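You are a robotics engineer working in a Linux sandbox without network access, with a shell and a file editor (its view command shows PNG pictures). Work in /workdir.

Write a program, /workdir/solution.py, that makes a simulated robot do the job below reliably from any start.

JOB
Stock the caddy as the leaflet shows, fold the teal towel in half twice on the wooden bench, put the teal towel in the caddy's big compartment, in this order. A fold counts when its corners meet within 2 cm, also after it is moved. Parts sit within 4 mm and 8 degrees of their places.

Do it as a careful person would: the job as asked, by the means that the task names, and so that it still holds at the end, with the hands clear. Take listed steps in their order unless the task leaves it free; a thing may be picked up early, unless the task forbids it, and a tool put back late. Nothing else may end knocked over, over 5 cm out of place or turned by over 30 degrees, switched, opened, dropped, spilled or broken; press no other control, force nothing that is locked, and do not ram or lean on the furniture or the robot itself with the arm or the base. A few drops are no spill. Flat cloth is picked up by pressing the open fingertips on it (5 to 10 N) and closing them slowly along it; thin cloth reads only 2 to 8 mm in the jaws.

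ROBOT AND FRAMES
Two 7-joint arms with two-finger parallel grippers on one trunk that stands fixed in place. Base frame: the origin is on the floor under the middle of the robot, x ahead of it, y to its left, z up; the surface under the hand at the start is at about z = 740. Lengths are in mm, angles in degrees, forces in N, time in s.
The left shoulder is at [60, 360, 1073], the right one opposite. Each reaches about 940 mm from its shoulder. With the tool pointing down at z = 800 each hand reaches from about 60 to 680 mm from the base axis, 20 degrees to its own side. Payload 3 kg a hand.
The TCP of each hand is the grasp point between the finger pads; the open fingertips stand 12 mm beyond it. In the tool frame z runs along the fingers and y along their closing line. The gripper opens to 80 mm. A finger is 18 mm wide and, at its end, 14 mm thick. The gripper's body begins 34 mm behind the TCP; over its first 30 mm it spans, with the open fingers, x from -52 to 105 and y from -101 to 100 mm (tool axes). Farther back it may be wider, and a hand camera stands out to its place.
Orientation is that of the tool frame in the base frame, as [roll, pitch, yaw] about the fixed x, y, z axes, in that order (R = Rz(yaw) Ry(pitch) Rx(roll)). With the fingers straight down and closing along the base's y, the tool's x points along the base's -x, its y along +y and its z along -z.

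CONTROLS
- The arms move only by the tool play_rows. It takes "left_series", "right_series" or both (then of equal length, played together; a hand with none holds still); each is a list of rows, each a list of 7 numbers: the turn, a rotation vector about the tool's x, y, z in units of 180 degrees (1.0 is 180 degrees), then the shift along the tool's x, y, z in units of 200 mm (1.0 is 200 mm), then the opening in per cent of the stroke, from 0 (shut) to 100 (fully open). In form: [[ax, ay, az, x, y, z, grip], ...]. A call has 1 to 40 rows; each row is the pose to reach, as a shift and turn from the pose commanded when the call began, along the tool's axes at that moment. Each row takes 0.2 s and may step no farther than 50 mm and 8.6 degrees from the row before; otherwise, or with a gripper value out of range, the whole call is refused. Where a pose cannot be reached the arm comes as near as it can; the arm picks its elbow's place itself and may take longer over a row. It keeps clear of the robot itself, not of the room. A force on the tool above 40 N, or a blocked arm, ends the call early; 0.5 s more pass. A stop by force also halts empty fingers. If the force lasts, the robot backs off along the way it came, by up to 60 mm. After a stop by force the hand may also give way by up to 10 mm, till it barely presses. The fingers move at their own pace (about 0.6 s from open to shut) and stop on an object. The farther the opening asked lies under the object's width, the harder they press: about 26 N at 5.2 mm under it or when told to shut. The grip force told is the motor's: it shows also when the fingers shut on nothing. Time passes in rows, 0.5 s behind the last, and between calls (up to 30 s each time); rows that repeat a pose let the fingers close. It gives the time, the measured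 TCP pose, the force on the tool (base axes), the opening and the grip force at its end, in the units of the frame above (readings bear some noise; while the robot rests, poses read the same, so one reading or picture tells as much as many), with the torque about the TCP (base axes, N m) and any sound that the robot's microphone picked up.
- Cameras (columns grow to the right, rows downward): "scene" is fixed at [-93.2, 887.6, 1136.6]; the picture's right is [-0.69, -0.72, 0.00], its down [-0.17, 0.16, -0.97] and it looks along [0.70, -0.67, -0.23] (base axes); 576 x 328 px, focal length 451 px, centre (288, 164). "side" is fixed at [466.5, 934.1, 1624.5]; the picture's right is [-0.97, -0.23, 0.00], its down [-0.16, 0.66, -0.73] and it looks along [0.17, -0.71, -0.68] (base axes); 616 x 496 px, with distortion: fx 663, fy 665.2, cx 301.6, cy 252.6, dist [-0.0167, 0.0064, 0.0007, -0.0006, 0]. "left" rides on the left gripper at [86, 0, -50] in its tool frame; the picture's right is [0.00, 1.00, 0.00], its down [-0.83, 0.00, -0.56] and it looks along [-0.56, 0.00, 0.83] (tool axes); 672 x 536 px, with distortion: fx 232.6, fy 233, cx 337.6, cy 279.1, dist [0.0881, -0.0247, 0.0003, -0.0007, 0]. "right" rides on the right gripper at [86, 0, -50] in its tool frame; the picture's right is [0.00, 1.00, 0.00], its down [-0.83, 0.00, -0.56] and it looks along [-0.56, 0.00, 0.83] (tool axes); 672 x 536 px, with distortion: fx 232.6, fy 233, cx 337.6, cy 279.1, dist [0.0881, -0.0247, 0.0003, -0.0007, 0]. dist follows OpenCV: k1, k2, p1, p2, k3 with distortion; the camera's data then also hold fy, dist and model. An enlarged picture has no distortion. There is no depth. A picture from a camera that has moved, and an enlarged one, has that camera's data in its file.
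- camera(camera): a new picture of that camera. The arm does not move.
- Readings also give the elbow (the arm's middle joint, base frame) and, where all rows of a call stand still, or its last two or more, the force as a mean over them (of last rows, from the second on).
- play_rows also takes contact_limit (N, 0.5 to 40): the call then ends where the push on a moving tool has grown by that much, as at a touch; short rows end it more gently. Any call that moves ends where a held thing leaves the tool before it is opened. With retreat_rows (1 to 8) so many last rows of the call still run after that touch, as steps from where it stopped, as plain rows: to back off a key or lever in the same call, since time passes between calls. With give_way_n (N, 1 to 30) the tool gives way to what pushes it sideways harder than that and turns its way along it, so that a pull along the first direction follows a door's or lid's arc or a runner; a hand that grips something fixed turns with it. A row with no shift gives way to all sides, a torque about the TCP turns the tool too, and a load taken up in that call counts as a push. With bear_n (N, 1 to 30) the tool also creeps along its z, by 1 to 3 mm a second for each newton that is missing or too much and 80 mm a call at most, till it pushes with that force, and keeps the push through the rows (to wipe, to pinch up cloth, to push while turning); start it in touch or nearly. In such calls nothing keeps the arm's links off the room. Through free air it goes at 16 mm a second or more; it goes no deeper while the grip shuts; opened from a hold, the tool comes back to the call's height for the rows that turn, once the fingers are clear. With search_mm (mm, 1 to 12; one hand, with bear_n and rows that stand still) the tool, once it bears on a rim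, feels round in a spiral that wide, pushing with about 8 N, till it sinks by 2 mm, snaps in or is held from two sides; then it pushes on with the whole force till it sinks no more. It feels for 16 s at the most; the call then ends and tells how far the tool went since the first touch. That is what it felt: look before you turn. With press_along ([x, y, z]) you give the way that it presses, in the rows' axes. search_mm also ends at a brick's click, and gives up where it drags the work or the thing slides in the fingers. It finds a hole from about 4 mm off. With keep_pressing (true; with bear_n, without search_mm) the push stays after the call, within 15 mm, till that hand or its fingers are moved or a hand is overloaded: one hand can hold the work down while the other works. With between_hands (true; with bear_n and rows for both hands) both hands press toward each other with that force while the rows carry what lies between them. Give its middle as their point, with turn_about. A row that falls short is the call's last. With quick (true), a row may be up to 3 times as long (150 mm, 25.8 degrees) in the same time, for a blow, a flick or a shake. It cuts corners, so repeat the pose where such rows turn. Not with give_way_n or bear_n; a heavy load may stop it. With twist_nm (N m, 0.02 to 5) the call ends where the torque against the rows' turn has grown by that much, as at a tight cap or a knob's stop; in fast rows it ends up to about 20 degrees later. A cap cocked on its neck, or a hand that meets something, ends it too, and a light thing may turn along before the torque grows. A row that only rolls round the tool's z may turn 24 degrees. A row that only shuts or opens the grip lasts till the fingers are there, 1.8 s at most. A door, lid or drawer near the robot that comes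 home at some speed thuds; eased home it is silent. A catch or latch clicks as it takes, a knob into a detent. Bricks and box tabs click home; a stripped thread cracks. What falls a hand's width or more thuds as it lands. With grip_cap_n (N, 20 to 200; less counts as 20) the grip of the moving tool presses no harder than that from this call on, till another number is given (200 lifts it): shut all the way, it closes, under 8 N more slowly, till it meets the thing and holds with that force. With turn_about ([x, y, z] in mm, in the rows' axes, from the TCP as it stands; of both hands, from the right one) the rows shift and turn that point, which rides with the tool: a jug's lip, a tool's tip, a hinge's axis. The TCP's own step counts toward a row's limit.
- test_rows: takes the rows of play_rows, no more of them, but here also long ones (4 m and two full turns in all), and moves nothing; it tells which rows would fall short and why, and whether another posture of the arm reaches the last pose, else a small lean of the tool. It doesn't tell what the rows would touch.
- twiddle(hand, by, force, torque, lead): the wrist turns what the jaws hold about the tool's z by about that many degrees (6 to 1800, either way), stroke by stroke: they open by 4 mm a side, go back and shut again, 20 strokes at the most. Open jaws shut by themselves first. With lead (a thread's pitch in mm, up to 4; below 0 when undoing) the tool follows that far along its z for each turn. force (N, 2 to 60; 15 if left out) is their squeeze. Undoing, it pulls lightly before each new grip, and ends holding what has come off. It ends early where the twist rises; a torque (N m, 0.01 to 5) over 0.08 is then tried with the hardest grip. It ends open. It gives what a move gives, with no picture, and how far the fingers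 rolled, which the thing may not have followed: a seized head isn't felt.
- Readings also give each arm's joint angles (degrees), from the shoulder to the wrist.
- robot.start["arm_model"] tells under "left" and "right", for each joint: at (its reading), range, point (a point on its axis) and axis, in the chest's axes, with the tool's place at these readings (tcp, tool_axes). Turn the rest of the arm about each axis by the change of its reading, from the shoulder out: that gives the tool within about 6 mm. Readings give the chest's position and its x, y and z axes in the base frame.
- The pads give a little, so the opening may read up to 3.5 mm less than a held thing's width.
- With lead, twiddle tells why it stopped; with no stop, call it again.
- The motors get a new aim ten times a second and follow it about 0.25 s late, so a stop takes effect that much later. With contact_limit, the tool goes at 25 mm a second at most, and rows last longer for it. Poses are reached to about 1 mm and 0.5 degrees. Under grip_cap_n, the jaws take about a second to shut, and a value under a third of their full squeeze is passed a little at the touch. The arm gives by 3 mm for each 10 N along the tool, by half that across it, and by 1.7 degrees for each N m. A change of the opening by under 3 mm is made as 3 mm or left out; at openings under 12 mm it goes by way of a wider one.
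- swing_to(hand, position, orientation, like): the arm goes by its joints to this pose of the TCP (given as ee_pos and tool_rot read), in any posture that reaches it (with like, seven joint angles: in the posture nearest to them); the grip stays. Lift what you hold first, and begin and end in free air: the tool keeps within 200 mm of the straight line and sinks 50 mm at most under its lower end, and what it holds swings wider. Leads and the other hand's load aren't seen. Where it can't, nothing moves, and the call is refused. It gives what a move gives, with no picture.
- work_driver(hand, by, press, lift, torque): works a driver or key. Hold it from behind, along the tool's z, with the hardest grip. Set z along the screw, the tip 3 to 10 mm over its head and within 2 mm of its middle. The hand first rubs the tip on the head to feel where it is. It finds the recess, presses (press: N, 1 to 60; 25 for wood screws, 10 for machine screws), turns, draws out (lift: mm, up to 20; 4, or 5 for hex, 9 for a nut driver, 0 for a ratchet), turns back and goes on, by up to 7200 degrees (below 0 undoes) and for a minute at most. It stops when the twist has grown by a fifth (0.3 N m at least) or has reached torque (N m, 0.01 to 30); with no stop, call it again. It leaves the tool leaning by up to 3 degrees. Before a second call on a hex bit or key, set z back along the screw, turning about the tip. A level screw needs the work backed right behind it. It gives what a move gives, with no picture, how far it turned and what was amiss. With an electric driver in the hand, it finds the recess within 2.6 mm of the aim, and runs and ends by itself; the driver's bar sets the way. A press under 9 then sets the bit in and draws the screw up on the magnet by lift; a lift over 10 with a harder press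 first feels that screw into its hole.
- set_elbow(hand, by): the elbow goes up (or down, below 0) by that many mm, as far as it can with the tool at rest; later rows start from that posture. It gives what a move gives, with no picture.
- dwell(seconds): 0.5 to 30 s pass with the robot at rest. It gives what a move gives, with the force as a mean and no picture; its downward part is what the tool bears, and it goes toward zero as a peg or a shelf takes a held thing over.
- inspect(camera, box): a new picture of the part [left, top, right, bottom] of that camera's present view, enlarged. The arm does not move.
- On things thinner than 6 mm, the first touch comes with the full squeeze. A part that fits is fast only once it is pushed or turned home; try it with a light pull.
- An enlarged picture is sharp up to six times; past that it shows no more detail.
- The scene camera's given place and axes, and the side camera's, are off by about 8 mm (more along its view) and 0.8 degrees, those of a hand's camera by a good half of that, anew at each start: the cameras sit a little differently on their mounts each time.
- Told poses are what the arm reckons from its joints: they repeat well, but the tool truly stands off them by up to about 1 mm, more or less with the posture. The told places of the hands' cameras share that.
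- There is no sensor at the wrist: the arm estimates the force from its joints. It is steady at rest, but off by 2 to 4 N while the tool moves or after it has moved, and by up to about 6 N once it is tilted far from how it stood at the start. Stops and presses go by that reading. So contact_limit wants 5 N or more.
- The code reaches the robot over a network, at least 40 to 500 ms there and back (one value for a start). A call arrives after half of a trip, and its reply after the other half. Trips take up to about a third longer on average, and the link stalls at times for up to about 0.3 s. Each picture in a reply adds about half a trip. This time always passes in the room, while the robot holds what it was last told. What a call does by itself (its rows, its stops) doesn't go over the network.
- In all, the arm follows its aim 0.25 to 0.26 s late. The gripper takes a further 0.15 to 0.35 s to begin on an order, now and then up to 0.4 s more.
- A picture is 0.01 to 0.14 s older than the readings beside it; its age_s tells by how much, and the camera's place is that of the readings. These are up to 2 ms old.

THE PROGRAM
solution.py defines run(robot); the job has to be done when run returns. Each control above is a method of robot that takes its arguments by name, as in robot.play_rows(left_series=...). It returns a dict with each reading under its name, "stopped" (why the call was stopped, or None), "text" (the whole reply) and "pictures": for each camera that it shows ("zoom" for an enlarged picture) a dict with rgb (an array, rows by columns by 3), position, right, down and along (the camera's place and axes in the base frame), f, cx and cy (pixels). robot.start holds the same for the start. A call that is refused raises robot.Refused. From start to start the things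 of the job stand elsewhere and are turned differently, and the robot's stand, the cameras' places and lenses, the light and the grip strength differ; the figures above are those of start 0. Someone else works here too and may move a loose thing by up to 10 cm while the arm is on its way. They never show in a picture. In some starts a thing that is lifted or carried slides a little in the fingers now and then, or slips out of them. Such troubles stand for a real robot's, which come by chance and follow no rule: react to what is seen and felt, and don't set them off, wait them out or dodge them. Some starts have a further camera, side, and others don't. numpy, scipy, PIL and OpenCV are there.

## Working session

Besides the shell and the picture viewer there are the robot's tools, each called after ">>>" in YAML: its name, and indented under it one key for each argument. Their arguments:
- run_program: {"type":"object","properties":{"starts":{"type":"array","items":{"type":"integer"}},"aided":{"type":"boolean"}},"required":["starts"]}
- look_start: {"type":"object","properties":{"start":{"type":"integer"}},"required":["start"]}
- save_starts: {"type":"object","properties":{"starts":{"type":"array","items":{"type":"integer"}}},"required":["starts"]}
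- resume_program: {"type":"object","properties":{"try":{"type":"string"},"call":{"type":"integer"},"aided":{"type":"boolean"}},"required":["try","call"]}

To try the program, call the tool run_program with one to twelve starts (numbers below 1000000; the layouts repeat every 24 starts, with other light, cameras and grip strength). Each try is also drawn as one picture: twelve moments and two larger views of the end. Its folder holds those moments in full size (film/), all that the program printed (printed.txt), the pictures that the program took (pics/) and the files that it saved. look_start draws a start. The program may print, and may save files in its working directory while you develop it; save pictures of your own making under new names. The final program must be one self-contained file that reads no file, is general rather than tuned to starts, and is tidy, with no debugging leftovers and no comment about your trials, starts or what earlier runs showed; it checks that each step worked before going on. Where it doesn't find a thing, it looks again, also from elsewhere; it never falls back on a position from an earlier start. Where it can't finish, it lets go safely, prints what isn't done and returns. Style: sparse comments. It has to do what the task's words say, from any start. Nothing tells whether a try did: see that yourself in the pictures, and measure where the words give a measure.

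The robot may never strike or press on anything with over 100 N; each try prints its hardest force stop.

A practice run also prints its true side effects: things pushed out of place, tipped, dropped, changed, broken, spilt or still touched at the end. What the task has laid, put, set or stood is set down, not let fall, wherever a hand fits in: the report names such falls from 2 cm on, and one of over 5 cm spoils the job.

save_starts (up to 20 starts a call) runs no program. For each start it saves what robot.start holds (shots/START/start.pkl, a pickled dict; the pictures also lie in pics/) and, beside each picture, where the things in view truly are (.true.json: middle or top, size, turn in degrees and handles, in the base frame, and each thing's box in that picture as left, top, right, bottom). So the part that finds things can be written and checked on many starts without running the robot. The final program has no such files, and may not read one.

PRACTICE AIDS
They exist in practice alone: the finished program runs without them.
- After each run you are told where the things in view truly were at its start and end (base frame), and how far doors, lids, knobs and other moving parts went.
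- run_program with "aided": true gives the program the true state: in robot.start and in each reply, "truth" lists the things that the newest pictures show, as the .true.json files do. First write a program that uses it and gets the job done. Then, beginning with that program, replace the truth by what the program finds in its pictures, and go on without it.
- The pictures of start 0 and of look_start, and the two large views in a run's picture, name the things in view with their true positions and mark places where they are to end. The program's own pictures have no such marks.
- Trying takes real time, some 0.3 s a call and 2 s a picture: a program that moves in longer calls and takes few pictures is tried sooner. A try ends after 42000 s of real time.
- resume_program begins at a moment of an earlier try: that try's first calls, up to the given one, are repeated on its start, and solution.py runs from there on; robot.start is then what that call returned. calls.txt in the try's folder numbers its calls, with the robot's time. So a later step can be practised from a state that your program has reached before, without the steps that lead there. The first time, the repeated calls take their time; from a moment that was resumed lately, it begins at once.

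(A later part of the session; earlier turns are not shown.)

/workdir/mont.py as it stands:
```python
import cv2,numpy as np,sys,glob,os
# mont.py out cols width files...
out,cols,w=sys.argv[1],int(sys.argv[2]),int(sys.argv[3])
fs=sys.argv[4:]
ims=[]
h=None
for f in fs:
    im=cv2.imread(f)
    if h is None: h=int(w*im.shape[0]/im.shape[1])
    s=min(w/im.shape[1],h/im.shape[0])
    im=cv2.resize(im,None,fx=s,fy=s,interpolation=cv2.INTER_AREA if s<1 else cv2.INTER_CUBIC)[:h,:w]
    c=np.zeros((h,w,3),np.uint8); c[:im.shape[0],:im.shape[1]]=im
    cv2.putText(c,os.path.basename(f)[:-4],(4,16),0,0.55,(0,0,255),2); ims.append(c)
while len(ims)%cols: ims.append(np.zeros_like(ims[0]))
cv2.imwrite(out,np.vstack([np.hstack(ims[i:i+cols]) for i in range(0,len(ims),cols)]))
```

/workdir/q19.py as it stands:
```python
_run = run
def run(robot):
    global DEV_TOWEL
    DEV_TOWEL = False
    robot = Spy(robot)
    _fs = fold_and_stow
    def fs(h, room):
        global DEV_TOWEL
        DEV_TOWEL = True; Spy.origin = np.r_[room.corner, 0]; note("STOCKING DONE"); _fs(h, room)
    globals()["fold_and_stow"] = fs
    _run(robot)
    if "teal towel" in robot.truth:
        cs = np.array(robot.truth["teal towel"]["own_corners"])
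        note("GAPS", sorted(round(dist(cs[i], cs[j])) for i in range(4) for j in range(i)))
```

>>> run_program:
  starts: [35,42,47,24,29,37,40,44]
  aided: true

```text
start 35: the program ran to its end; ended at 493 s after 264 calls; force stops 0; side effects: none; picture: runs/051_start35/film.png
truly, at the start (base frame, mm): grey caddy middle [736.0, -32.0, 762.0], turned 68.0 degrees; green brush middle [652.0, 325.0, 758.0], turned -90.0 degrees; red brush middle [652.0, 285.0, 758.0], turned -90.0 degrees; yellow brush middle [652.0, 245.0, 758.0], turned -90.0 degrees; orange bottle middle [880.0, 420.0, 801.0], turned 165.0 degrees; blue bottle middle [859.0, 260.0, 805.0], turned -90.0 degrees; purple jar middle [784.0, 249.0, 768.0], turned -90.0 degrees; pink jar middle [784.0, 321.0, 768.0], turned -90.0 degrees; teal towel middle [685.0, -424.0, 759.0], its own corners [[706.0, -407.0, 741.0], [684.0, -513.0, 741.0], [671.0, -486.0, 798.0], [614.0, -301.0, 741.0]], 28% lying open; wooden bench top [930.0, 50.0, 740.0], turned -90.0 degrees; caddy's big compartment top [749.0, -75.0, 744.0], turned 68.0 degrees; white drying tray middle [730.0, 285.0, 749.0], turned -90.0 degrees
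truly, at the end (base frame, mm): grey caddy middle [736.0, -31.0, 762.0], turned 68.0 degrees; green brush middle [653.0, 51.0, 821.0], turned 174.0 degrees; red brush middle [620.0, -32.0, 821.0], turned -147.0 degrees; yellow brush middle [636.0, 9.0, 821.0], turned -158.0 degrees; orange bottle middle [677.0, 109.0, 805.0], turned 4.0 degrees; blue bottle middle [596.0, -90.0, 805.0], turned 16.0 degrees; purple jar middle [758.0, 77.0, 768.0], turned -57.0 degrees; pink jar middle [846.0, 39.0, 768.0], turned -30.0 degrees; teal towel middle [734.0, -80.0, 756.0], its own corners [[662.0, -109.0, 750.0], [661.0, -111.0, 748.0], [664.0, -131.0, 747.0], [667.0, -131.0, 745.0]], 23% lying open; wooden bench top [930.0, 50.0, 740.0], turned -90.0 degrees; caddy's big compartment top [749.0, -74.0, 744.0], turned 68.0 degrees; white drying tray middle [730.0, 284.0, 749.0], turned -90.0 degrees
Done: the caddy is stocked, and the towel lies folded in its big compartment.

start 42: the program ran to its end; ended at 563 s after 371 calls; force stops 0; side effects: none; picture: runs/051_start42/film.png
truly, at the start (base frame, mm): grey caddy middle [738.0, -57.0, 762.0], turned 124.0 degrees; green brush middle [652.0, 275.0, 758.0], turned -90.0 degrees; red brush middle [652.0, 235.0, 758.0], turned -90.0 degrees; yellow brush middle [652.0, 195.0, 758.0], turned -90.0 degrees; orange bottle middle [839.0, 383.0, 801.0], turned 124.0 degrees; blue bottle middle [858.0, 201.0, 805.0], turned -90.0 degrees; purple jar middle [784.0, 199.0, 768.0], turned -90.0 degrees; pink jar middle [784.0, 271.0, 768.0], turned -90.0 degrees; teal towel middle [714.0, -494.0, 761.0], its own corners [[724.0, -475.0, 741.0], [807.0, -534.0, 741.0], [747.0, -526.0, 787.0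], [582.0, -445.0, 741.0]], 31% lying open; wooden bench top [930.0, 0.0, 740.0], turned -90.0 degrees; caddy's big compartment top [780.0, -70.0, 744.0], turned 124.0 degrees; white drying tray middle [730.0, 235.0, 749.0], turned -90.0 degrees
truly, at the end (base frame, mm): grey caddy middle [739.0, -81.0, 762.0], turned 129.0 degrees; green brush middle [628.0, -115.0, 821.0], turned -93.0 degrees; red brush middle [683.0, -182.0, 821.0], turned 156.0 degrees; yellow brush middle [655.0, -147.0, 821.0], turned -90.0 degrees; orange bottle middle [588.0, -63.0, 805.0], turned 106.0 degrees; blue bottle middle [723.0, -232.0, 805.0], turned 105.0 degrees; purple jar middle [656.0, -10.0, 768.0], turned 12.0 degrees; pink jar middle [731.0, 50.0, 768.0], turned -7.0 degrees; teal towel middle [763.0, -49.0, 756.0], its own corners [[682.0, -50.0, 748.0], [681.0, -50.0, 747.0], [681.0, -58.0, 747.0], [679.0, -56.0, 745.0]], 20% lying open; wooden bench top [930.0, 0.0, 740.0], turned -90.0 degrees; caddy's big compartment top [783.0, -91.0, 744.0], turned 129.0 degrees; white drying tray middle [730.0, 235.0, 749.0], turned -90.0 degrees; caddy leaflet middle [1075.0, 64.0, 873.0], turned -98.0 degrees
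Done: the caddy is stocked, and the towel lies folded in its big compartment.

start 47: the program ran to its end; ended at 99 s after 51 calls; force stops 0; side effects: none; picture: runs/051_start47/film.png
truly, at the start (base frame, mm): grey caddy middle [761.0, -15.0, 762.0], turned 80.0 degrees; green brush middle [652.0, 325.0, 758.0], turned -90.0 degrees; red brush middle [652.0, 285.0, 758.0], turned -90.0 degrees; yellow brush middle [652.0, 245.0, 758.0], turned -90.0 degrees; orange bottle middle [858.0, 319.0, 805.0], turned -90.0 degrees; blue bottle middle [858.0, 251.0, 805.0], turned -90.0 degrees; purple jar middle [784.0, 249.0, 768.0], turned -90.0 degrees; pink jar middle [784.0, 321.0, 768.0], turned -90.0 degrees; teal towel middle [675.0, -389.0, 760.0], its own corners [[693.0, -357.0, 744.0], [747.0, -450.0, 741.0], [688.0, -429.0, 793.0], [582.0, -299.0, 741.0]], 30% lying open; wooden bench top [930.0, 50.0, 740.0], turned -90.0 degrees; caddy's big compartment top [783.0, -55.0, 744.0], turned 80.0 degrees; white drying tray middle [730.0, 285.0, 749.0], turned -90.0 degrees
truly, at the end (base frame, mm): grey caddy middle [761.0, -15.0, 762.0], turned 80.0 degrees; green brush middle [652.0, 325.0, 758.0], turned -90.0 degrees; red brush middle [657.0, -172.0, 772.0], turned -55.0 degrees; yellow brush middle [652.0, 245.0, 758.0], turned -90.0 degrees; orange bottle middle [858.0, 319.0, 805.0], turned -90.0 degrees; blue bottle middle [858.0, 251.0, 805.0], turned -90.0 degrees; purple jar middle [784.0, 249.0, 768.0], turned -90.0 degrees; pink jar middle [784.0, 321.0, 768.0], turned -90.0 degrees; teal towel middle [675.0, -389.0, 760.0], its own corners [[693.0, -357.0, 744.0], [747.0, -450.0, 741.0], [688.0, -429.0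, 793.0], [582.0, -299.0, 741.0]], 30% lying open; wooden bench top [930.0, 50.0, 740.0], turned -90.0 degrees; caddy's big compartment top [783.0, -55.0, 744.0], turned 80.0 degrees; white drying tray middle [730.0, 285.0, 749.0], turned -90.0 degrees; caddy leaflet middle [1045.0, 58.0, 873.0], turned -91.0 degrees
Not done: the caddy is not stocked; the towel is not folded and put away (no way to bring the red brush to its socket).

start 24: the program ran to its end; ended at 564 s after 266 calls; force stops 0; side effects: none; picture: runs/051_start24/film.png
truly, at the start (base frame, mm): grey caddy middle [726.0, 94.0, 762.0], turned -110.0 degrees; green brush middle [652.0, 425.0, 758.0], turned -90.0 degrees; red brush middle [652.0, 385.0, 758.0], turned -90.0 degrees; yellow brush middle [652.0, 345.0, 758.0], turned -90.0 degrees; orange bottle middle [858.0, 419.0, 805.0], turned -90.0 degrees; blue bottle middle [858.0, 351.0, 805.0], turned -90.0 degrees; purple jar middle [784.0, 349.0, 768.0], turned -90.0 degrees; pink jar middle [784.0, 421.0, 768.0], turned -90.0 degrees; teal towel middle [691.0, -304.0, 759.0], its own corners [[695.0, -267.0, 742.0], [781.0, -342.0, 741.0], [719.0, -344.0, 783.0], [552.0, -250.0, 741.0]], 34% lying open; wooden bench top [930.0, 150.0, 740.0], turned -90.0 degrees; caddy's big compartment top [712.0, 136.0, 744.0], turned -110.0 degrees; white drying tray middle [730.0, 385.0, 749.0], turned -90.0 degrees
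truly, at the end (base frame, mm): grey caddy middle [706.0, 93.0, 762.0], turned -111.0 degrees; green brush middle [790.0, 14.0, 821.0], turned -152.0 degrees; red brush middle [822.0, 99.0, 821.0], turned -136.0 degrees; yellow brush middle [806.0, 56.0, 821.0], turned -121.0 degrees; orange bottle middle [769.0, -45.0, 805.0], turned -77.0 degrees; blue bottle middle [845.0, 157.0, 805.0], turned -149.0 degrees; purple jar middle [687.0, -15.0, 768.0], turned 86.0 degrees; pink jar middle [598.0, 19.0, 768.0], turned -35.0 degrees; teal towel middle [696.0, 146.0, 757.0], its own corners [[639.0, 214.0, 745.0], [642.0, 214.0, 750.0], [641.0, 215.0, 748.0], [643.0, 212.0, 747.0]], 21% lying open; wooden bench top [930.0, 150.0, 740.0], turned -90.0 degrees; caddy's big compartment top [692.0, 136.0, 744.0], turned -111.0 degrees; white drying tray middle [730.0, 385.0, 749.0], turned -90.0 degrees; caddy leaflet middle [1059.0, 86.0, 873.0], turned -90.0 degrees
Done: the caddy is stocked, and the towel lies folded in its big compartment.

start 29: the program ran to its end; ended at 438 s after 241 calls; force stops 0; side effects: none; picture: runs/051_start29/film.png
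truly, at the start (base frame, mm): grey caddy middle [735.0, -21.0, 762.0], turned -162.0 degrees; green brush middle [652.0, 275.0, 758.0], turned -90.0 degrees; red brush middle [652.0, 235.0, 758.0], turned -90.0 degrees; yellow brush middle [652.0, 195.0, 758.0], turned -90.0 degrees; orange bottle middle [821.0, 390.0, 801.0], turned 63.0 degrees; blue bottle middle [858.0, 201.0, 805.0], turned -90.0 degrees; purple jar middle [784.0, 199.0, 768.0], turned -90.0 degrees; pink jar middle [784.0, 271.0, 768.0], turned -90.0 degrees; teal towel middle [709.0, -463.0, 763.0], its own corners [[725.0, -443.0, 741.0], [760.0, -536.0, 741.0], [735.0, -499.0, 793.0], [600.0, -396.0, 741.0]], 26% lying open; wooden bench top [930.0, 0.0, 740.0], turned -90.0 degrees; caddy's big compartment top [759.0, 16.0, 744.0], turned -162.0 degrees; white drying tray middle [730.0, 235.0, 749.0], turned -90.0 degrees
truly, at the end (base frame, mm): grey caddy middle [717.0, -23.0, 762.0], turned -162.0 degrees; green brush middle [707.0, -138.0, 821.0], turned -163.0 degrees; red brush middle [793.0, -110.0, 821.0], turned -150.0 degrees; yellow brush middle [750.0, -125.0, 821.0], turned -146.0 degrees; orange bottle middle [821.0, 390.0, 801.0], turned 63.0 degrees; blue bottle middle [853.0, -91.0, 805.0], turned -100.0 degrees; purple jar middle [784.0, 199.0, 768.0], turned -90.0 degrees; pink jar middle [784.0, 272.0, 768.0], turned -90.0 degrees; teal towel middle [709.0, -463.0, 763.0], its own corners [[725.0, -443.0, 741.0], [760.0, -536.0, 741.0], [735.0, -499.0, 793.0], [600.0, -396.0, 741.0]], 26% lying open; wooden bench top [930.0, 0.0, 740.0], turned -90.0 degrees; caddy's big compartment top [741.0, 15.0, 744.0], turned -162.0 degrees; white drying tray middle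 [730.0, 236.0, 749.0], turned -90.0 degrees
Not done: the caddy is not stocked; the towel is not folded and put away (the blue bottle is not in its socket).

start 37: the program ran to its end; ended at 505 s after 292 calls; force stops 0; side effects: none; picture: runs/051_start37/film.png
truly, at the start (base frame, mm): grey caddy middle [702.0, 123.0, 762.0], turned -78.0 degrees; green brush middle [652.0, 425.0, 758.0], turned -90.0 degrees; red brush middle [652.0, 385.0, 758.0], turned -90.0 degrees; yellow brush middle [652.0, 345.0, 758.0], turned -90.0 degrees; orange bottle middle [853.0, 526.0, 801.0], turned 115.0 degrees; blue bottle middle [858.0, 351.0, 805.0], turned -90.0 degrees; purple jar middle [784.0, 349.0, 768.0], turned -90.0 degrees; pink jar middle [784.0, 421.0, 768.0], turned -90.0 degrees; teal towel middle [670.0, -253.0, 761.0], its own corners [[688.0, -242.0, 741.0], [750.0, -300.0, 741.0], [687.0, -294.0, 800.0], [565.0, -172.0, 741.0]], 29% lying open; wooden bench top [930.0, 150.0, 740.0], turned -90.0 degrees; caddy's big compartment top [668.0, 151.0, 744.0], turned -78.0 degrees; white drying tray middle [730.0, 385.0, 749.0], turned -90.0 degrees
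truly, at the end (base frame, mm): grey caddy middle [702.0, 124.0, 762.0], turned -78.0 degrees; green brush middle [815.0, 102.0, 821.0], turned -123.0 degrees; red brush middle [796.0, 190.0, 821.0], turned -86.0 degrees; yellow brush middle [806.0, 146.0, 821.0], turned -114.0 degrees; orange bottle middle [828.0, 40.0, 805.0], turned 125.0 degrees; blue bottle middle [783.0, 252.0, 805.0], turned -107.0 degrees; purple jar middle [744.0, 22.0, 768.0], turned 82.0 degrees; pink jar middle [650.0, 3.0, 768.0], turned 0.0 degrees; teal towel middle [657.0, 171.0, 757.0], its own corners [[586.0, 195.0, 751.0], [586.0, 205.0, 749.0], [576.0, 190.0, 747.0], [571.0, 188.0, 745.0]], 20% lying open; wooden bench top [930.0, 150.0, 740.0], turned -90.0 degrees; caddy's big compartment top [667.0, 152.0, 744.0], turned -78.0 degrees; white drying tray middle [730.0, 385.0, 749.0], turned -90.0 degrees; caddy leaflet middle [1044.0, 278.0, 873.0], turned -97.0 degrees
Done: the caddy is stocked, and the towel lies folded in its big compartment.

start 40: the program ran to its end; ended at 307 s after 184 calls; force stops 0; side effects: none; picture: runs/051_start40/film.png
truly, at the start (base frame, mm): grey caddy middle [730.0, -27.0, 762.0], turned 8.0 degrees; green brush middle [652.0, 325.0, 758.0], turned -90.0 degrees; red brush middle [652.0, 285.0, 758.0], turned -90.0 degrees; yellow brush middle [652.0, 245.0, 758.0], turned -90.0 degrees; orange bottle middle [858.0, 319.0, 805.0], turned -90.0 degrees; blue bottle middle [845.0, 202.0, 801.0], turned -33.0 degrees; purple jar middle [784.0, 249.0, 768.0], turned -90.0 degrees; pink jar middle [784.0, 321.0, 768.0], turned -90.0 degrees; teal towel middle [712.0, -384.0, 760.0], its own corners [[727.0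, -360.0, 741.0], [802.0, -414.0, 754.0], [753.0, -421.0, 765.0], [597.0, -332.0, 741.0]], 31% lying open; wooden bench top [930.0, 50.0, 740.0], turned -90.0 degrees; caddy's big compartment top [699.0, -59.0, 744.0], turned 8.0 degrees; white drying tray middle [730.0, 285.0, 749.0], turned -90.0 degrees
truly, at the end (base frame, mm): grey caddy middle [730.0, -27.0, 762.0], turned 8.0 degrees; green brush middle [760.0, 85.0, 821.0], turned -148.0 degrees; red brush middle [671.0, 73.0, 821.0], turned -142.0 degrees; yellow brush middle [716.0, 80.0, 821.0], turned -141.0 degrees; orange bottle middle [823.0, 93.0, 805.0], turned -108.0 degrees; blue bottle middle [610.0, 64.0, 805.0], turned -50.0 degrees; purple jar middle [649.0, -24.0, 768.0], turned -177.0 degrees; pink jar middle [848.0, -87.0, 768.0], turned -68.0 degrees; teal towel middle [712.0, -384.0, 760.0], its own corners [[727.0, -360.0, 741.0], [802.0, -414.0, 754.0], [753.0, -421.0, 765.0], [597.0, -332.0, 741.0]], 31% lying open; wooden bench top [930.0, 50.0, 740.0], turned -90.0 degrees; caddy's big compartment top [699.0, -59.0, 744.0], turned 8.0 degrees; white drying tray middle [730.0, 285.0, 749.0], turned -90.0 degrees; caddy leaflet middle [1033.0, -7.0, 873.0], turned -84.0 degrees
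Not done: the caddy is not stocked; the towel is not folded and put away (row 1 steps farther than a row can; nothing moved).

start 44: the program ran to its end; ended at 261 s after 155 calls; force stops 0; side effects: none; picture: runs/051_start44/film.png
truly, at the start (base frame, mm): grey caddy middle [748.0, 154.0, 762.0], turned -124.0 degrees; green brush middle [652.0, 475.0, 758.0], turned -90.0 degrees; red brush middle [652.0, 435.0, 758.0], turned -90.0 degrees; yellow brush middle [652.0, 395.0, 758.0], turned -90.0 degrees; orange bottle middle [855.0, 454.0, 805.0], turned -99.0 degrees; blue bottle middle [858.0, 401.0, 805.0], turned -90.0 degrees; purple jar middle [784.0, 399.0, 768.0], turned -90.0 degrees; pink jar middle [784.0, 471.0, 768.0], turned -90.0 degrees; teal towel middle [675.0, -214.0, 759.0], its own corners [[693.0, -212.0, 741.0], [728.0, -285.0, 741.0], [655.0, -281.0, 775.0], [610.0, -79.0, 741.0]], 32% lying open; wooden bench top [930.0, 200.0, 740.0], turned -90.0 degrees; caddy's big compartment top [744.0, 199.0, 744.0], turned -124.0 degrees; white drying tray middle [730.0, 435.0, 749.0], turned -90.0 degrees
truly, at the end (base frame, mm): grey caddy middle [748.0, 154.0, 762.0], turned -124.0 degrees; green brush middle [811.0, 58.0, 821.0], turned -130.0 degrees; red brush middle [861.0, 132.0, 821.0], turned -123.0 degrees; yellow brush middle [837.0, 95.0, 821.0], turned -109.0 degrees; orange bottle middle [776.0, 5.0, 805.0], turned -96.0 degrees; blue bottle middle [896.0, 185.0, 805.0], turned 170.0 degrees; purple jar middle [705.0, 52.0, 768.0], turned -23.0 degrees; pink jar middle [784.0, 471.0, 768.0], turned -90.0 degrees; teal towel middle [675.0, -214.0, 759.0], its own corners [[693.0, -212.0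, 741.0], [728.0, -285.0, 741.0], [655.0, -281.0, 775.0], [610.0, -79.0, 741.0]], 32% lying open; wooden bench top [930.0, 200.0, 740.0], turned -90.0 degrees; caddy's big compartment top [744.0, 199.0, 744.0], turned -124.0 degrees; caddy leaflet middle [1063.0, 181.0, 873.0], turned -90.0 degrees
Not done: the caddy is not stocked; the towel is not folded and put away (no way to bring the pink jar to its socket).
```

```bash
cd /workdir; for s in 47 44 40; do echo "== $s"; grep -v "spotted\|^.* test \|lower " runs/051_start$s/log.txt | tail -19 | cut -c1-175; done
```

```text
== 47
  3   1.4 caddy votes 5.7
 12  17.7 marks 28
 12  17.7 mount [2.1,3.3,5,0.3,-0.6,-0.4] 16.0
 21  38.6 marks 28
 21  38.6 mount [-4.7,-4.3,-0.8,-0.4,0.1,-0.5] 19.4
 24  46.2 outlooks [6.8,7,7.1] pull 0
 26  46.2 transfer left red 9.8 refused 0 grasp [0.7,-28] place [-61.2,62] 10.0
 28  53.1 before grasp [575,285,758] [-0,1.2,0] clarity 27.0 like 10.0
 31  59.2 holds 12.2 [1,-0.2,0.3]
 33  59.2 hover [-61.2,62.2] early 10.0 merit 9.8
 35  66.3 follow [-9.3,-0.3,9] swing -7.4 clar 16.3
 35  66.3   TRUE tilt 4 err prior [-13.5,0.3,-14.1] fit [-17.6,0,-13.5] 7.5
 35  66.3 caddy [-1.6,-1.1] -0.1 aim [-0.6,0.7,0.7] 60.0 miss [-6,10.6,-31.8]
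 36  66.3 hover [-61.4,54.9] early 0.0 merit 11.6
 37  69.4 stopped stopped in row 1 (left hand): the held thing left the tool; the commanded pose is now the measured one
 39  73.4 caddy votes 5.0
 51  98.7 GAPS [81,87,108,125,176,224]
== 44
119 205.6 STOCKED orange [27.4,47.4,-1.7,61.8,1.1,75.8,-0.5]
121 205.6 transfer left purple 10.6 refused 0 grasp [-141,0] place [10.6,0] 10.0
123 211.8 before grasp [783,401,744] [0.2,0.7,0] clarity 21.8 like 9.6
126 216.8 MISSED 0.0 [-0.2,-0,0.5]
131 226.1 caddy votes 5.3
137 231.5 transfer left purple 10.6 refused 1 grasp [-48.1,0] place [10.6,0] 10.0
139 237.5 before grasp [821,440,744] [-1.1,0.7,0] clarity 20.4 like 8.6
142 242.2 holds 42.9 [-0.9,-0.2,-0.6]
144 242.2 hover [19.6,0] early 10.0 merit 10.3
146 248.4 follow [0,0,0] swing 0.0 clar 30.6
146 248.4   TRUE tilt 0 err prior [1.7,2.2,-0.4] fit [1.7,2.2,-0.4] 0.1
146 248.4 caddy [-0.4,-0.4] -0.2 aim [0.1,0.2,-0.2] 52.2 miss [-2.5,-1.7,-29.5]
148 251.9 sunk 7.6 of 7.0 [0.8,-1,3.8] [30.1,49.6,-5.6,85.5,6,45.1,42.1]
149 251.9 follow [0,0,0] swing 0.0 clar 33.1
149 251.9   TRUE tilt 0 err prior [1.7,2.1,-0.2] fit [1.7,2.1,-0.2] 0.1
149 251.9 verify [0.5,-0.5,-0.2]
154 259.6 in place? purple [1.4,-0.8,0] 19.1 10.0
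154 259.6 STOCKED purple [24.4,41.5,1.4,71.3,-0.6,82.3,-0.2]
155 261.4 GAPS [81,81,86,157,210,237]
== 40
150 252.0 hover [19.1,30.1] early 0.0 merit 11.9
152 258.8 follow [0,0,0] swing 0.0 clar 40.5
152 258.8   TRUE tilt 0 err prior [-1.3,-2.8,0.3] fit [-1.3,-2.8,0.3] 0.2
152 258.8 caddy [1.9,-3.2] 0.8 aim [-0.5,-0.3,0.6] 68.6 miss [0.2,-0,-27.8]
154 263.5 sunk 17.0 of 17.0 [2,-0.1,-1.1] [36.6,69.4,-24.4,65.6,45.3,21.9,-24.3]
155 263.5 follow [0,0,0] swing 0.0 clar 34.3
155 263.5   TRUE tilt 0 err prior [-0.6,-2.8,0.8] fit [-0.6,-2.8,0.8] 0.2
155 263.5 verify [0.4,-0.1,0.6]
160 270.9 in place? pink [0.5,0.5,0] 20.0 9.8
160 270.9 STOCKED pink [40.9,49.8,-35.2,67.4,28,70.7,-12.5]
162 270.9 transfer right purple 6.7 refused 0 grasp [138,42] place [52.4,42] 10.0
166 278.2 transfer left purple 13.9 refused 1 grasp [-153,0] place [65.8,0] 0.0
168 284.5 before grasp [784,249,744] [-1.3,1.5,0] clarity 21.0 like 8.2
171 290.0 holds 42.9 [-0.2,-0.6,-0.5]
175 290.0 hover [-240,0] early 0.0 merit 11.4
177 296.4 follow [0,0,0] swing 0.0 clar 32.4
177 296.4   TRUE tilt 0 err prior [0.9,1.3,-0.6] fit [0.9,1.3,-0.6] 0.1
179 300.6 sunk 0.2 of 4 [-1.7,-0.5,4] [164,-90,-100,83,-89,80,-174]
183 307.3 GAPS [51,71,93,133,181,221]
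```

```bash
cd /workdir && echo "== 29"; grep -v "spotted\|^.* test \|lower " runs/051_start29/log.txt | awk '/transfer left blue/{f=1} f' | head -42 | cut -c1-165
```

```text
== 29
 97 171.8 transfer left blue 13.6 refused 1 grasp [-11.4,15] place [-29.2,15] 0.0
 99 177.6 before grasp [857,203,743] [0,3.8,0] clarity 18.8 like 10.0
102 182.6 holds 22.1 [0.1,-0.2,3.3]
104 182.6 hover [-29.2,15.1] early 0.0 merit 13.6
106 187.8 follow [0,0,0] swing 0.0 clar 36.2
106 187.8   TRUE tilt 1 err prior [2.4,1.8,0.9] fit [2.4,1.8,0.9] 0.2
108 193.2 sunk 0.8 of 4 [-3.1,0.6,4.5] [51.4,45.8,-25,93.9,32.1,31.4,-19.4]
114 203.2 transfer right blue 9.2 refused 0 grasp [29.7,15] place [36.8,15] 0.0
116 209.2 before grasp [700,1,744] [1.5,-2.7,0] clarity 24.0 like 10.0
119 214.2 holds 22.6 [-0.6,0,2.3]
121 214.2 hover [36.8,15.2] early 0.0 merit 9.1
123 218.7 follow [0,0,0] swing 0.0 clar 36.5
123 218.7   TRUE tilt 1 err prior [1.5,-0.4,-0] fit [1.5,-0.4,-0] 0.4
123 218.7 caddy [-1,-2.5] 0.8 aim [-0.4,-0.8,2.1] 37.9 miss [-0,-0.3,-22.5]
125 224.1 sunk 40.7 of 40.0 [2.4,1.7,-1.1] [10.8,65.1,13.4,53.6,-9.4,48.2,-16.1]
126 224.1 follow [0,0,0] swing 0.0 clar 38.3
126 224.1   TRUE tilt 1 err prior [1,-0.2,-0.5] fit [1,-0.2,-0.5] 0.5
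126 224.1 verify [0.2,0.9,0.9]
131 231.8 in place? blue [2.5,-0.5,0] 11.3 -0.7
134 241.4 caddy votes 5.4
140 252.2 transfer right blue 9.2 refused 0 grasp [-8.6,15] place [36.7,15] 0.0
142 258.2 before grasp [853,-92,743] [5.3,5.7,0] clarity 16.6 like 4.0
145 263.4 holds 22.1 [1.1,-0,4.1]
147 263.4 hover [-8.3,15.3] early 0.0 merit 9.5
149 266.0 follow [-1.7,0,0.6] swing -0.9 clar 28.4
149 266.0   TRUE tilt 0 err prior [2.2,-0.5,0.5] fit [1.5,-0.5,0.8] 0.6
149 266.0 caddy [2.9,-0.2] 0.8 aim [-1,0.2,2.5] 45.2 miss [3.9,2.9,-19.5]
151 271.7 sunk 40.5 of 40.0 [1.5,2,-1.1] [15.4,67,9.1,48.6,-19.2,52.5,36.6]
152 271.7 follow [-0.7,-0,0.2] swing -0.4 clar 35.2
152 271.7   TRUE tilt 0 err prior [1.2,-1,1.3] fit [0.9,-1,1.4] 0.2
152 271.7 verify [0.4,-0.5,-0]
157 279.3 in place? blue [2.2,-1,0] 11.5 -3.0
160 288.8 caddy votes 5.4
166 301.2 transfer right blue 8.7 refused 0 grasp [-8.6,15] place [36.7,15] 0.0
168 307.3 before grasp [855,-92,743] [5.6,5.4,0] clarity 16.8 like 4.0
171 312.4 holds 22.1 [0.5,0.5,4.2]
173 312.4 hover [-8.3,15.2] early 0.0 merit 8.7
175 315.2 follow [0,0,0] swing 0.0 clar 31.1
175 315.2   TRUE tilt 0 err prior [-0.5,-1,1.4] fit [-0.5,-1,1.4] 0.1
175 315.2 caddy [2.4,-1.4] 0.5 aim [-1.2,0.3,2.8] 47.1 miss [2.1,1,-21]
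177 321.3 sunk 40.0 of 40.0 [2.3,1.2,-1.9] [12.3,67.3,15.5,49,-26.2,53.1,38.7]
178 321.3 follow [-1.6,-0,0.6] swing -0.9 clar 35.6
```

```bash
cd /workdir && tail -14 runs/051_start47/log.txt | cut -c1-200; grep "^1[3-9][0-9].*spotted" runs/051_start44/log.txt | tr '\n' ';'; echo; grep "^1[6-8][0-9].*test" runs/051_start40/log.txt | cut -c1-170; ls runs/051_start47/pics/*.png | tail -7 | tr '\n' ' '; ls runs/051_start44/pics/*.png | tail -12 | xargs -n1 basename | tr '\n' ' '; ls runs/051_start29/pics/*.png | xargs -n1 basename | awk -F_ '$1>150 && $1<180' | tr '\n' ' '
```

```text
 48  91.3 spotted blue 29.7
 48  91.3 spotted red 0
 48  91.3 spotted orange 29.7
 48  91.3 spotted pink 28.2
 48  91.3 spotted yellow 33.3
 48  91.3 spotted green 27.7
 51  98.7 spotted purple 28.6
 51  98.7 spotted blue 33.0
 51  98.7 spotted red 22.5
 51  98.7 spotted orange 31.6
 51  98.7 spotted pink 30.3
 51  98.7 spotted yellow 31.6
 51  98.7 spotted green 26.1
 51  98.7 GAPS [81,87,108,125,176,224]
134 231.5 spotted purple 28.2;134 231.5 spotted pink 23.5;
164 278.2 test left hand would fall short: row 9, 10 (row 9: joint 7 at its end (1 is at the shoulder); short by 6.0 mm and 31.0 degree
173 290.0 test left hand would fall short: row 11, 12, 13, 14, 15 (row 11: joint 1, 7 at its end (1 is at the shoulder); short by 2.0 m
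174 290.0 test left hand would fall short: row 12, 13, 14, 15, 16 (row 12: joint 1, 7 at its end (1 is at the shoulder); short by 2.0 m
runs/051_start47/pics/041_left.png runs/051_start47/pics/045_left.png runs/051_start47/pics/050_left.png runs/051_start47/pics/054_left.png runs/051_start47/pics/058_left.png runs/051_start47/pics/062_left.png runs/051_start47/pics/066_left.png 132_left.png 136_left.png 139_left.png 145_left.png 149_left.png 159_left.png 162_left.png 167_left.png 172_left.png 175_left.png 179_left.png 184_left.png 151_right.png 154_right.png 160_right.png 164_left.png 167_left.png 173_right.png 177_right.png 
```

```bash
cd /workdir && ls runs/051_start47/pics/*.png | xargs -n1 basename | tr '\n' ' '; P=runs/051_start47/pics; python3 mont.py pics/a.jpg 3 672 $P/036_left.png $P/041_left.png $P/045_left.png $P/066_left.png runs/051_start44/pics/159_left.png runs/051_start29/pics/160_right.png
```

```text
000_left.png 000_right.png 000_scene.png 000_side.png 002_right.png 003_left.png 007_right.png 010_right.png 012_right.png 015_right.png 019_left.png 022_left.png 024_left.png 027_left.png 031_left.png 036_left.png 041_left.png 045_left.png 050_left.png 054_left.png 058_left.png 062_left.png 066_left.png 
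```

View /workdir/pics/a.jpg

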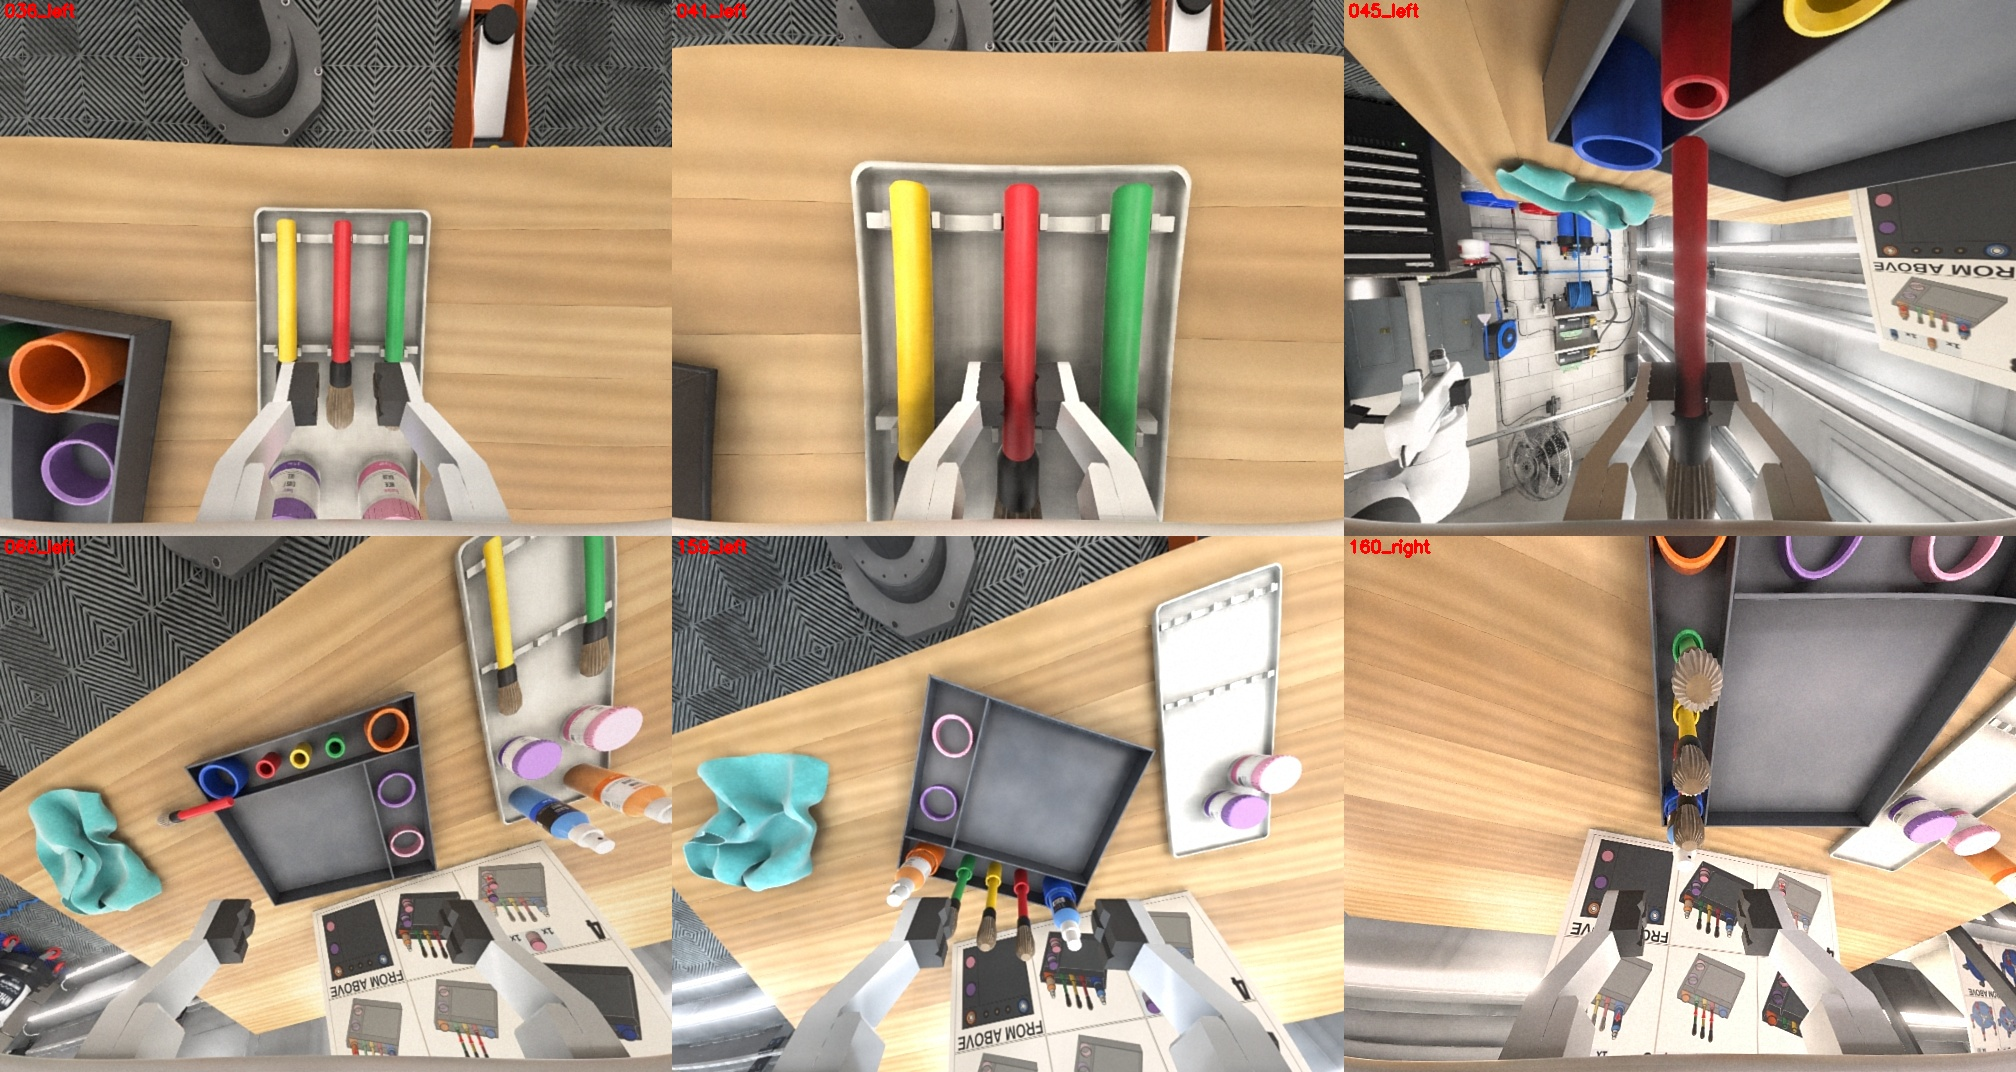

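```bash
cd /workdir && for s in 35 37 42 24; do echo "== $s"; grep -c " towel \[" runs/051_start$s/log.txt;  awk '/SPREAD/{f=1} f' runs/051_start$s/log.txt | grep -v "option\|swing\|drag\|test\|votes" | awk '/TRUTH/{t=$0; if(last!~/FOLD|stow|as before|held/ && $0 !~ /9[0-9][0-9]\]|7[789][0-9]\]/) next} {last=$0; print}' | awk '!/TRUTH/ || !seen[substr($0,index($0,"[["),30)]++' | cut -c11-140 | sed 's/ top.*//'; done; grep "outlooks\|caddy \[" runs/051_start42/log.txt | cut -c1-60 | tr '\n' ';'
```

```text
== 35
5
SPREAD
as before left 564 100.0
  TRUTH right [[275,35,741],[-18,34,731],[-17,330,729],[271,324,741]]
as before right 460 100.0
held [2.2,2.2] [0.1,-2.3,7.3] [2.6,-3.9,3.4]
  TRUTH left [[13,32,741],[131,40,873],[131,325,873],[22,326,741]]
hem [[23,323],[15,32]]
ends [50,300] [39.9,53]
FOLD1
  TRUTH right [[11,32,741],[10,35,742],[22,328,743],[22,326,741]]
box [88,178] -1.9 [150,299] 96.7 way [22.6,-50.1]
box [115,130] 0.2 [150,292] 96.7 way [0.1,1.2]
as before right 475 100.0
held [3.3] [0.6,0.8,9.6]
FOLD2
  TRUTH right [[42,266,745],[42,271,743],[44,273,743],[45,269,741]]
box [114,197] -0.5 [152,149] 97.3 way [-60.2,28.9]
box [53,224] 0.6 [155,151] 96.2 way [-0.3,0.2]
stow right [-0,0.9,0.3] 10.0 0 [711,-108,781] 68.0
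  TRUTH right [[-20,292,743],[-19,296,741],[-17,299,739],[-16,294,737]]
as before right 278 100.0
held [5.7] [3.5,-3.4,8.1]
  TRUTH right [[25,289,949],[24,294,947],[18,298,941],[15,293,938]]
  TRUTH right [[196,564,940],[191,562,936],[185,559,928],[188,555,925]]
over caddy [0.2,0.5] 19.7 4.4
  TRUTH right [[164,481,798],[157,476,794],[152,467,785],[156,463,782]]
in compartment [-89,-67] [72.9,88.9] [146,153] 22.3
GAPS [3,4,20,21,22,23]
== 37
7
SPREAD
as before left 611 100.0
  TRUTH right [[279,43,741],[-15,37,735],[-16,334,731],[275,332,741]]
as before right 516 100.0
held [2.1,2.7] [1,0,7.6] [1.2,-0.8,5.9]
  TRUTH left [[8,38,741],[135,41,867],[133,331,870],[8,331,741]]
hem [[11,331],[8,39]]
ends [33,308] [31.6,60.8]
FOLD1
  TRUTH right [[5,37,741],[5,37,743],[7,331,742],[8,332,741]]
box [78,185] -0.5 [149,302] 96.5 way [35.6,-56.3]
box [115,132] -0.0 [150,294] 95.6 way [-0.1,1.2]
as before right 488 100.0
held [4.2] [3,1.7,8.3]
FOLD2
  TRUTH right [[40,265,747],[43,275,747],[43,273,742],[44,274,741]]
box [114,201] -0.8 [152,150] 97.1 way [-60,25.5]
box [52,227] 0.0 [156,152] 95.1 way [-0.3,-2.3]
stow left [-0,1,0] 10.0 0 [619,172,779] 11.7
  TRUTH left [[-22,290,744],[-19,300,743],[-18,298,740],[-17,298,738]]
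as before left 293 100.0
held [4.8] [2,0.4,10.4]
  TRUTH left [[19,286,948],[19,296,944],[18,293,944],[9,292,939]]
  TRUTH left [[178,683,936],[177,692,931],[176,689,932],[169,686,924]]
over caddy [0.1,-0.2] 17.5 4.5
  TRUTH left [[90,665,796],[88,674,792],[87,671,792],[77,665,784]]
in compartment [-89.5,-85.6] [47,82.5] [164,131] 18.8
GAPS [6,10,12,18,18,23]
== 42
5
SPREAD
as before left 563 100.0
  TRUTH right [[271,32,741],[-15,36,724],[-16,332,728],[273,321,741]]
as before right 461 100.0
held [2,2] [2.5,-0.9,6.6] [1,-0.8,1]
  TRUTH left [[20,29,741],[130,43,877],[130,326,873],[18,321,741]]
hem [[20,323],[20,29]]
ends [50,299] [48.8,52]
FOLD1
  TRUTH right [[18,28,741],[17,33,742],[22,326,742],[18,321,741]]
box [91,179] 0.6 [147,300] 97.5 way [25.9,-50.6]
box [117,132] 0.6 [148,289] 97.7 way [-0.9,1.5]
as before right 520 100.0
held [2.6] [-0.6,2.3,8.9]
short right [628,-445,847] [627,-445,838] [17,27,-23,123,-9,31,5]
FOLD2
  TRUTH right [[39,268,747],[43,275,747],[48,274,742],[46,269,741]]
box [115,200] 0.0 [152,151] 98.4 way [-61,30.4]
box [52,229] 0.0 [154,153] 97.7 way [1,0.4]
stow left [-0,-0.8,0.6] -1.9 0 [740,-42,827] 22.7
  TRUTH left [[-22,298,745],[-19,304,745],[-13,304,741],[-16,298,740]]
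as before left 278 100.0
held [4.6] [4.9,0.2,13.2]
  TRUTH left [[21,295,945],[22,301,941],[22,302,933],[21,298,934]]
  TRUTH left [[284,621,936],[282,627,932],[282,628,924],[283,623,925]]
over caddy [4.9,5.3] 11.2 4.3
in compartment [-45.3,-84.5] [83.7,81] [162,125] 18.9
GAPS [1,3,7,7,8,8]
== 24
4
SPREAD
as before left 573 100.0
  TRUTH right [[271,320,741],[275,30,741],[-14,28,728],[-16,322,730]]
as before right 497 100.0
held [2,2] [3.6,2.1,6.4] [3.5,4.2,9.1]
  TRUTH left [[17,322,742],[21,28,747],[133,34,873],[132,316,872]]
hem [[18,322],[18,27]]
ends [48,298] [44.7,50.4]
FOLD1
  TRUTH right [[17,322,741],[19,26,741],[20,28,743],[20,320,743]]
box [89,177] 0.4 [150,297] 96.6 way [27.3,-50.6]
box [113,128] 0.4 [151,292] 95.1 way [2.7,0.3]
as before right 481 100.0
held [2.7] [-1.4,6.9,7.1]
FOLD2
  TRUTH right [[43,268,741],[40,266,746],[43,272,745],[46,268,743]]
box [113,197] -1.0 [152,151] 97.0 way [-58.9,29.4]
box [52,223] -1.6 [152,154] 94.9 way [1.4,3.9]
stow left [-0,1,0] 10.0 0 [662,180,779] -20.9
  TRUTH left [[-15,294,731],[-19,292,738],[-16,298,738],[-13,294,736]]
as before left 281 100.0
held [7] [2.1,1.2,8.2]
  TRUTH left [[12,290,936],[23,290,950],[24,296,946],[16,290,939]]
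  TRUTH left [[228,646,922],[239,642,939],[238,650,934],[231,646,926]]
over caddy [1.2,0.2] 18.8 4.9
  TRUTH left [[142,680,781],[153,674,796],[151,682,791],[145,678,784]]
in compartment [-82.7,-76.8] [50.4,85.8] [158,132] 20.3
GAPS [2,4,4,4,5,6]
 24  45.6 outlooks [5.1,6,6.4] pull 0; 35  66.7 caddy [2.8,2.1] -0.3 aim [-0.3,-0.8,-0.5] 61.7 mis; 54  98.0 caddy [-0.9,1.6] 0.4 aim [2.5,-0.9,-1.3] 72.9 miss; 73 129.4 caddy [0.3,1.7] 0.1 aim [0.5,-0.3,-0.4] 77.3 miss ;125 198.3 caddy [-2.9,1.2] 0.9 aim [-1,-0.5,3.6] 35.0 miss [;149 235.2 caddy [2.1,-1.2] -0.7 aim [0.2,0,-0.8] 44.5 miss [;183 294.0 caddy [-0.6,1.5] 0.1 aim [0,0.3,0.2] 50.8 miss [-1;202 325.1 caddy [1.1,0.7] 0.1 aim [0.2,0.3,-0.1] 45.1 miss [;362 546.3 over caddy [4.9,5.3] 11.2 4.3;
```

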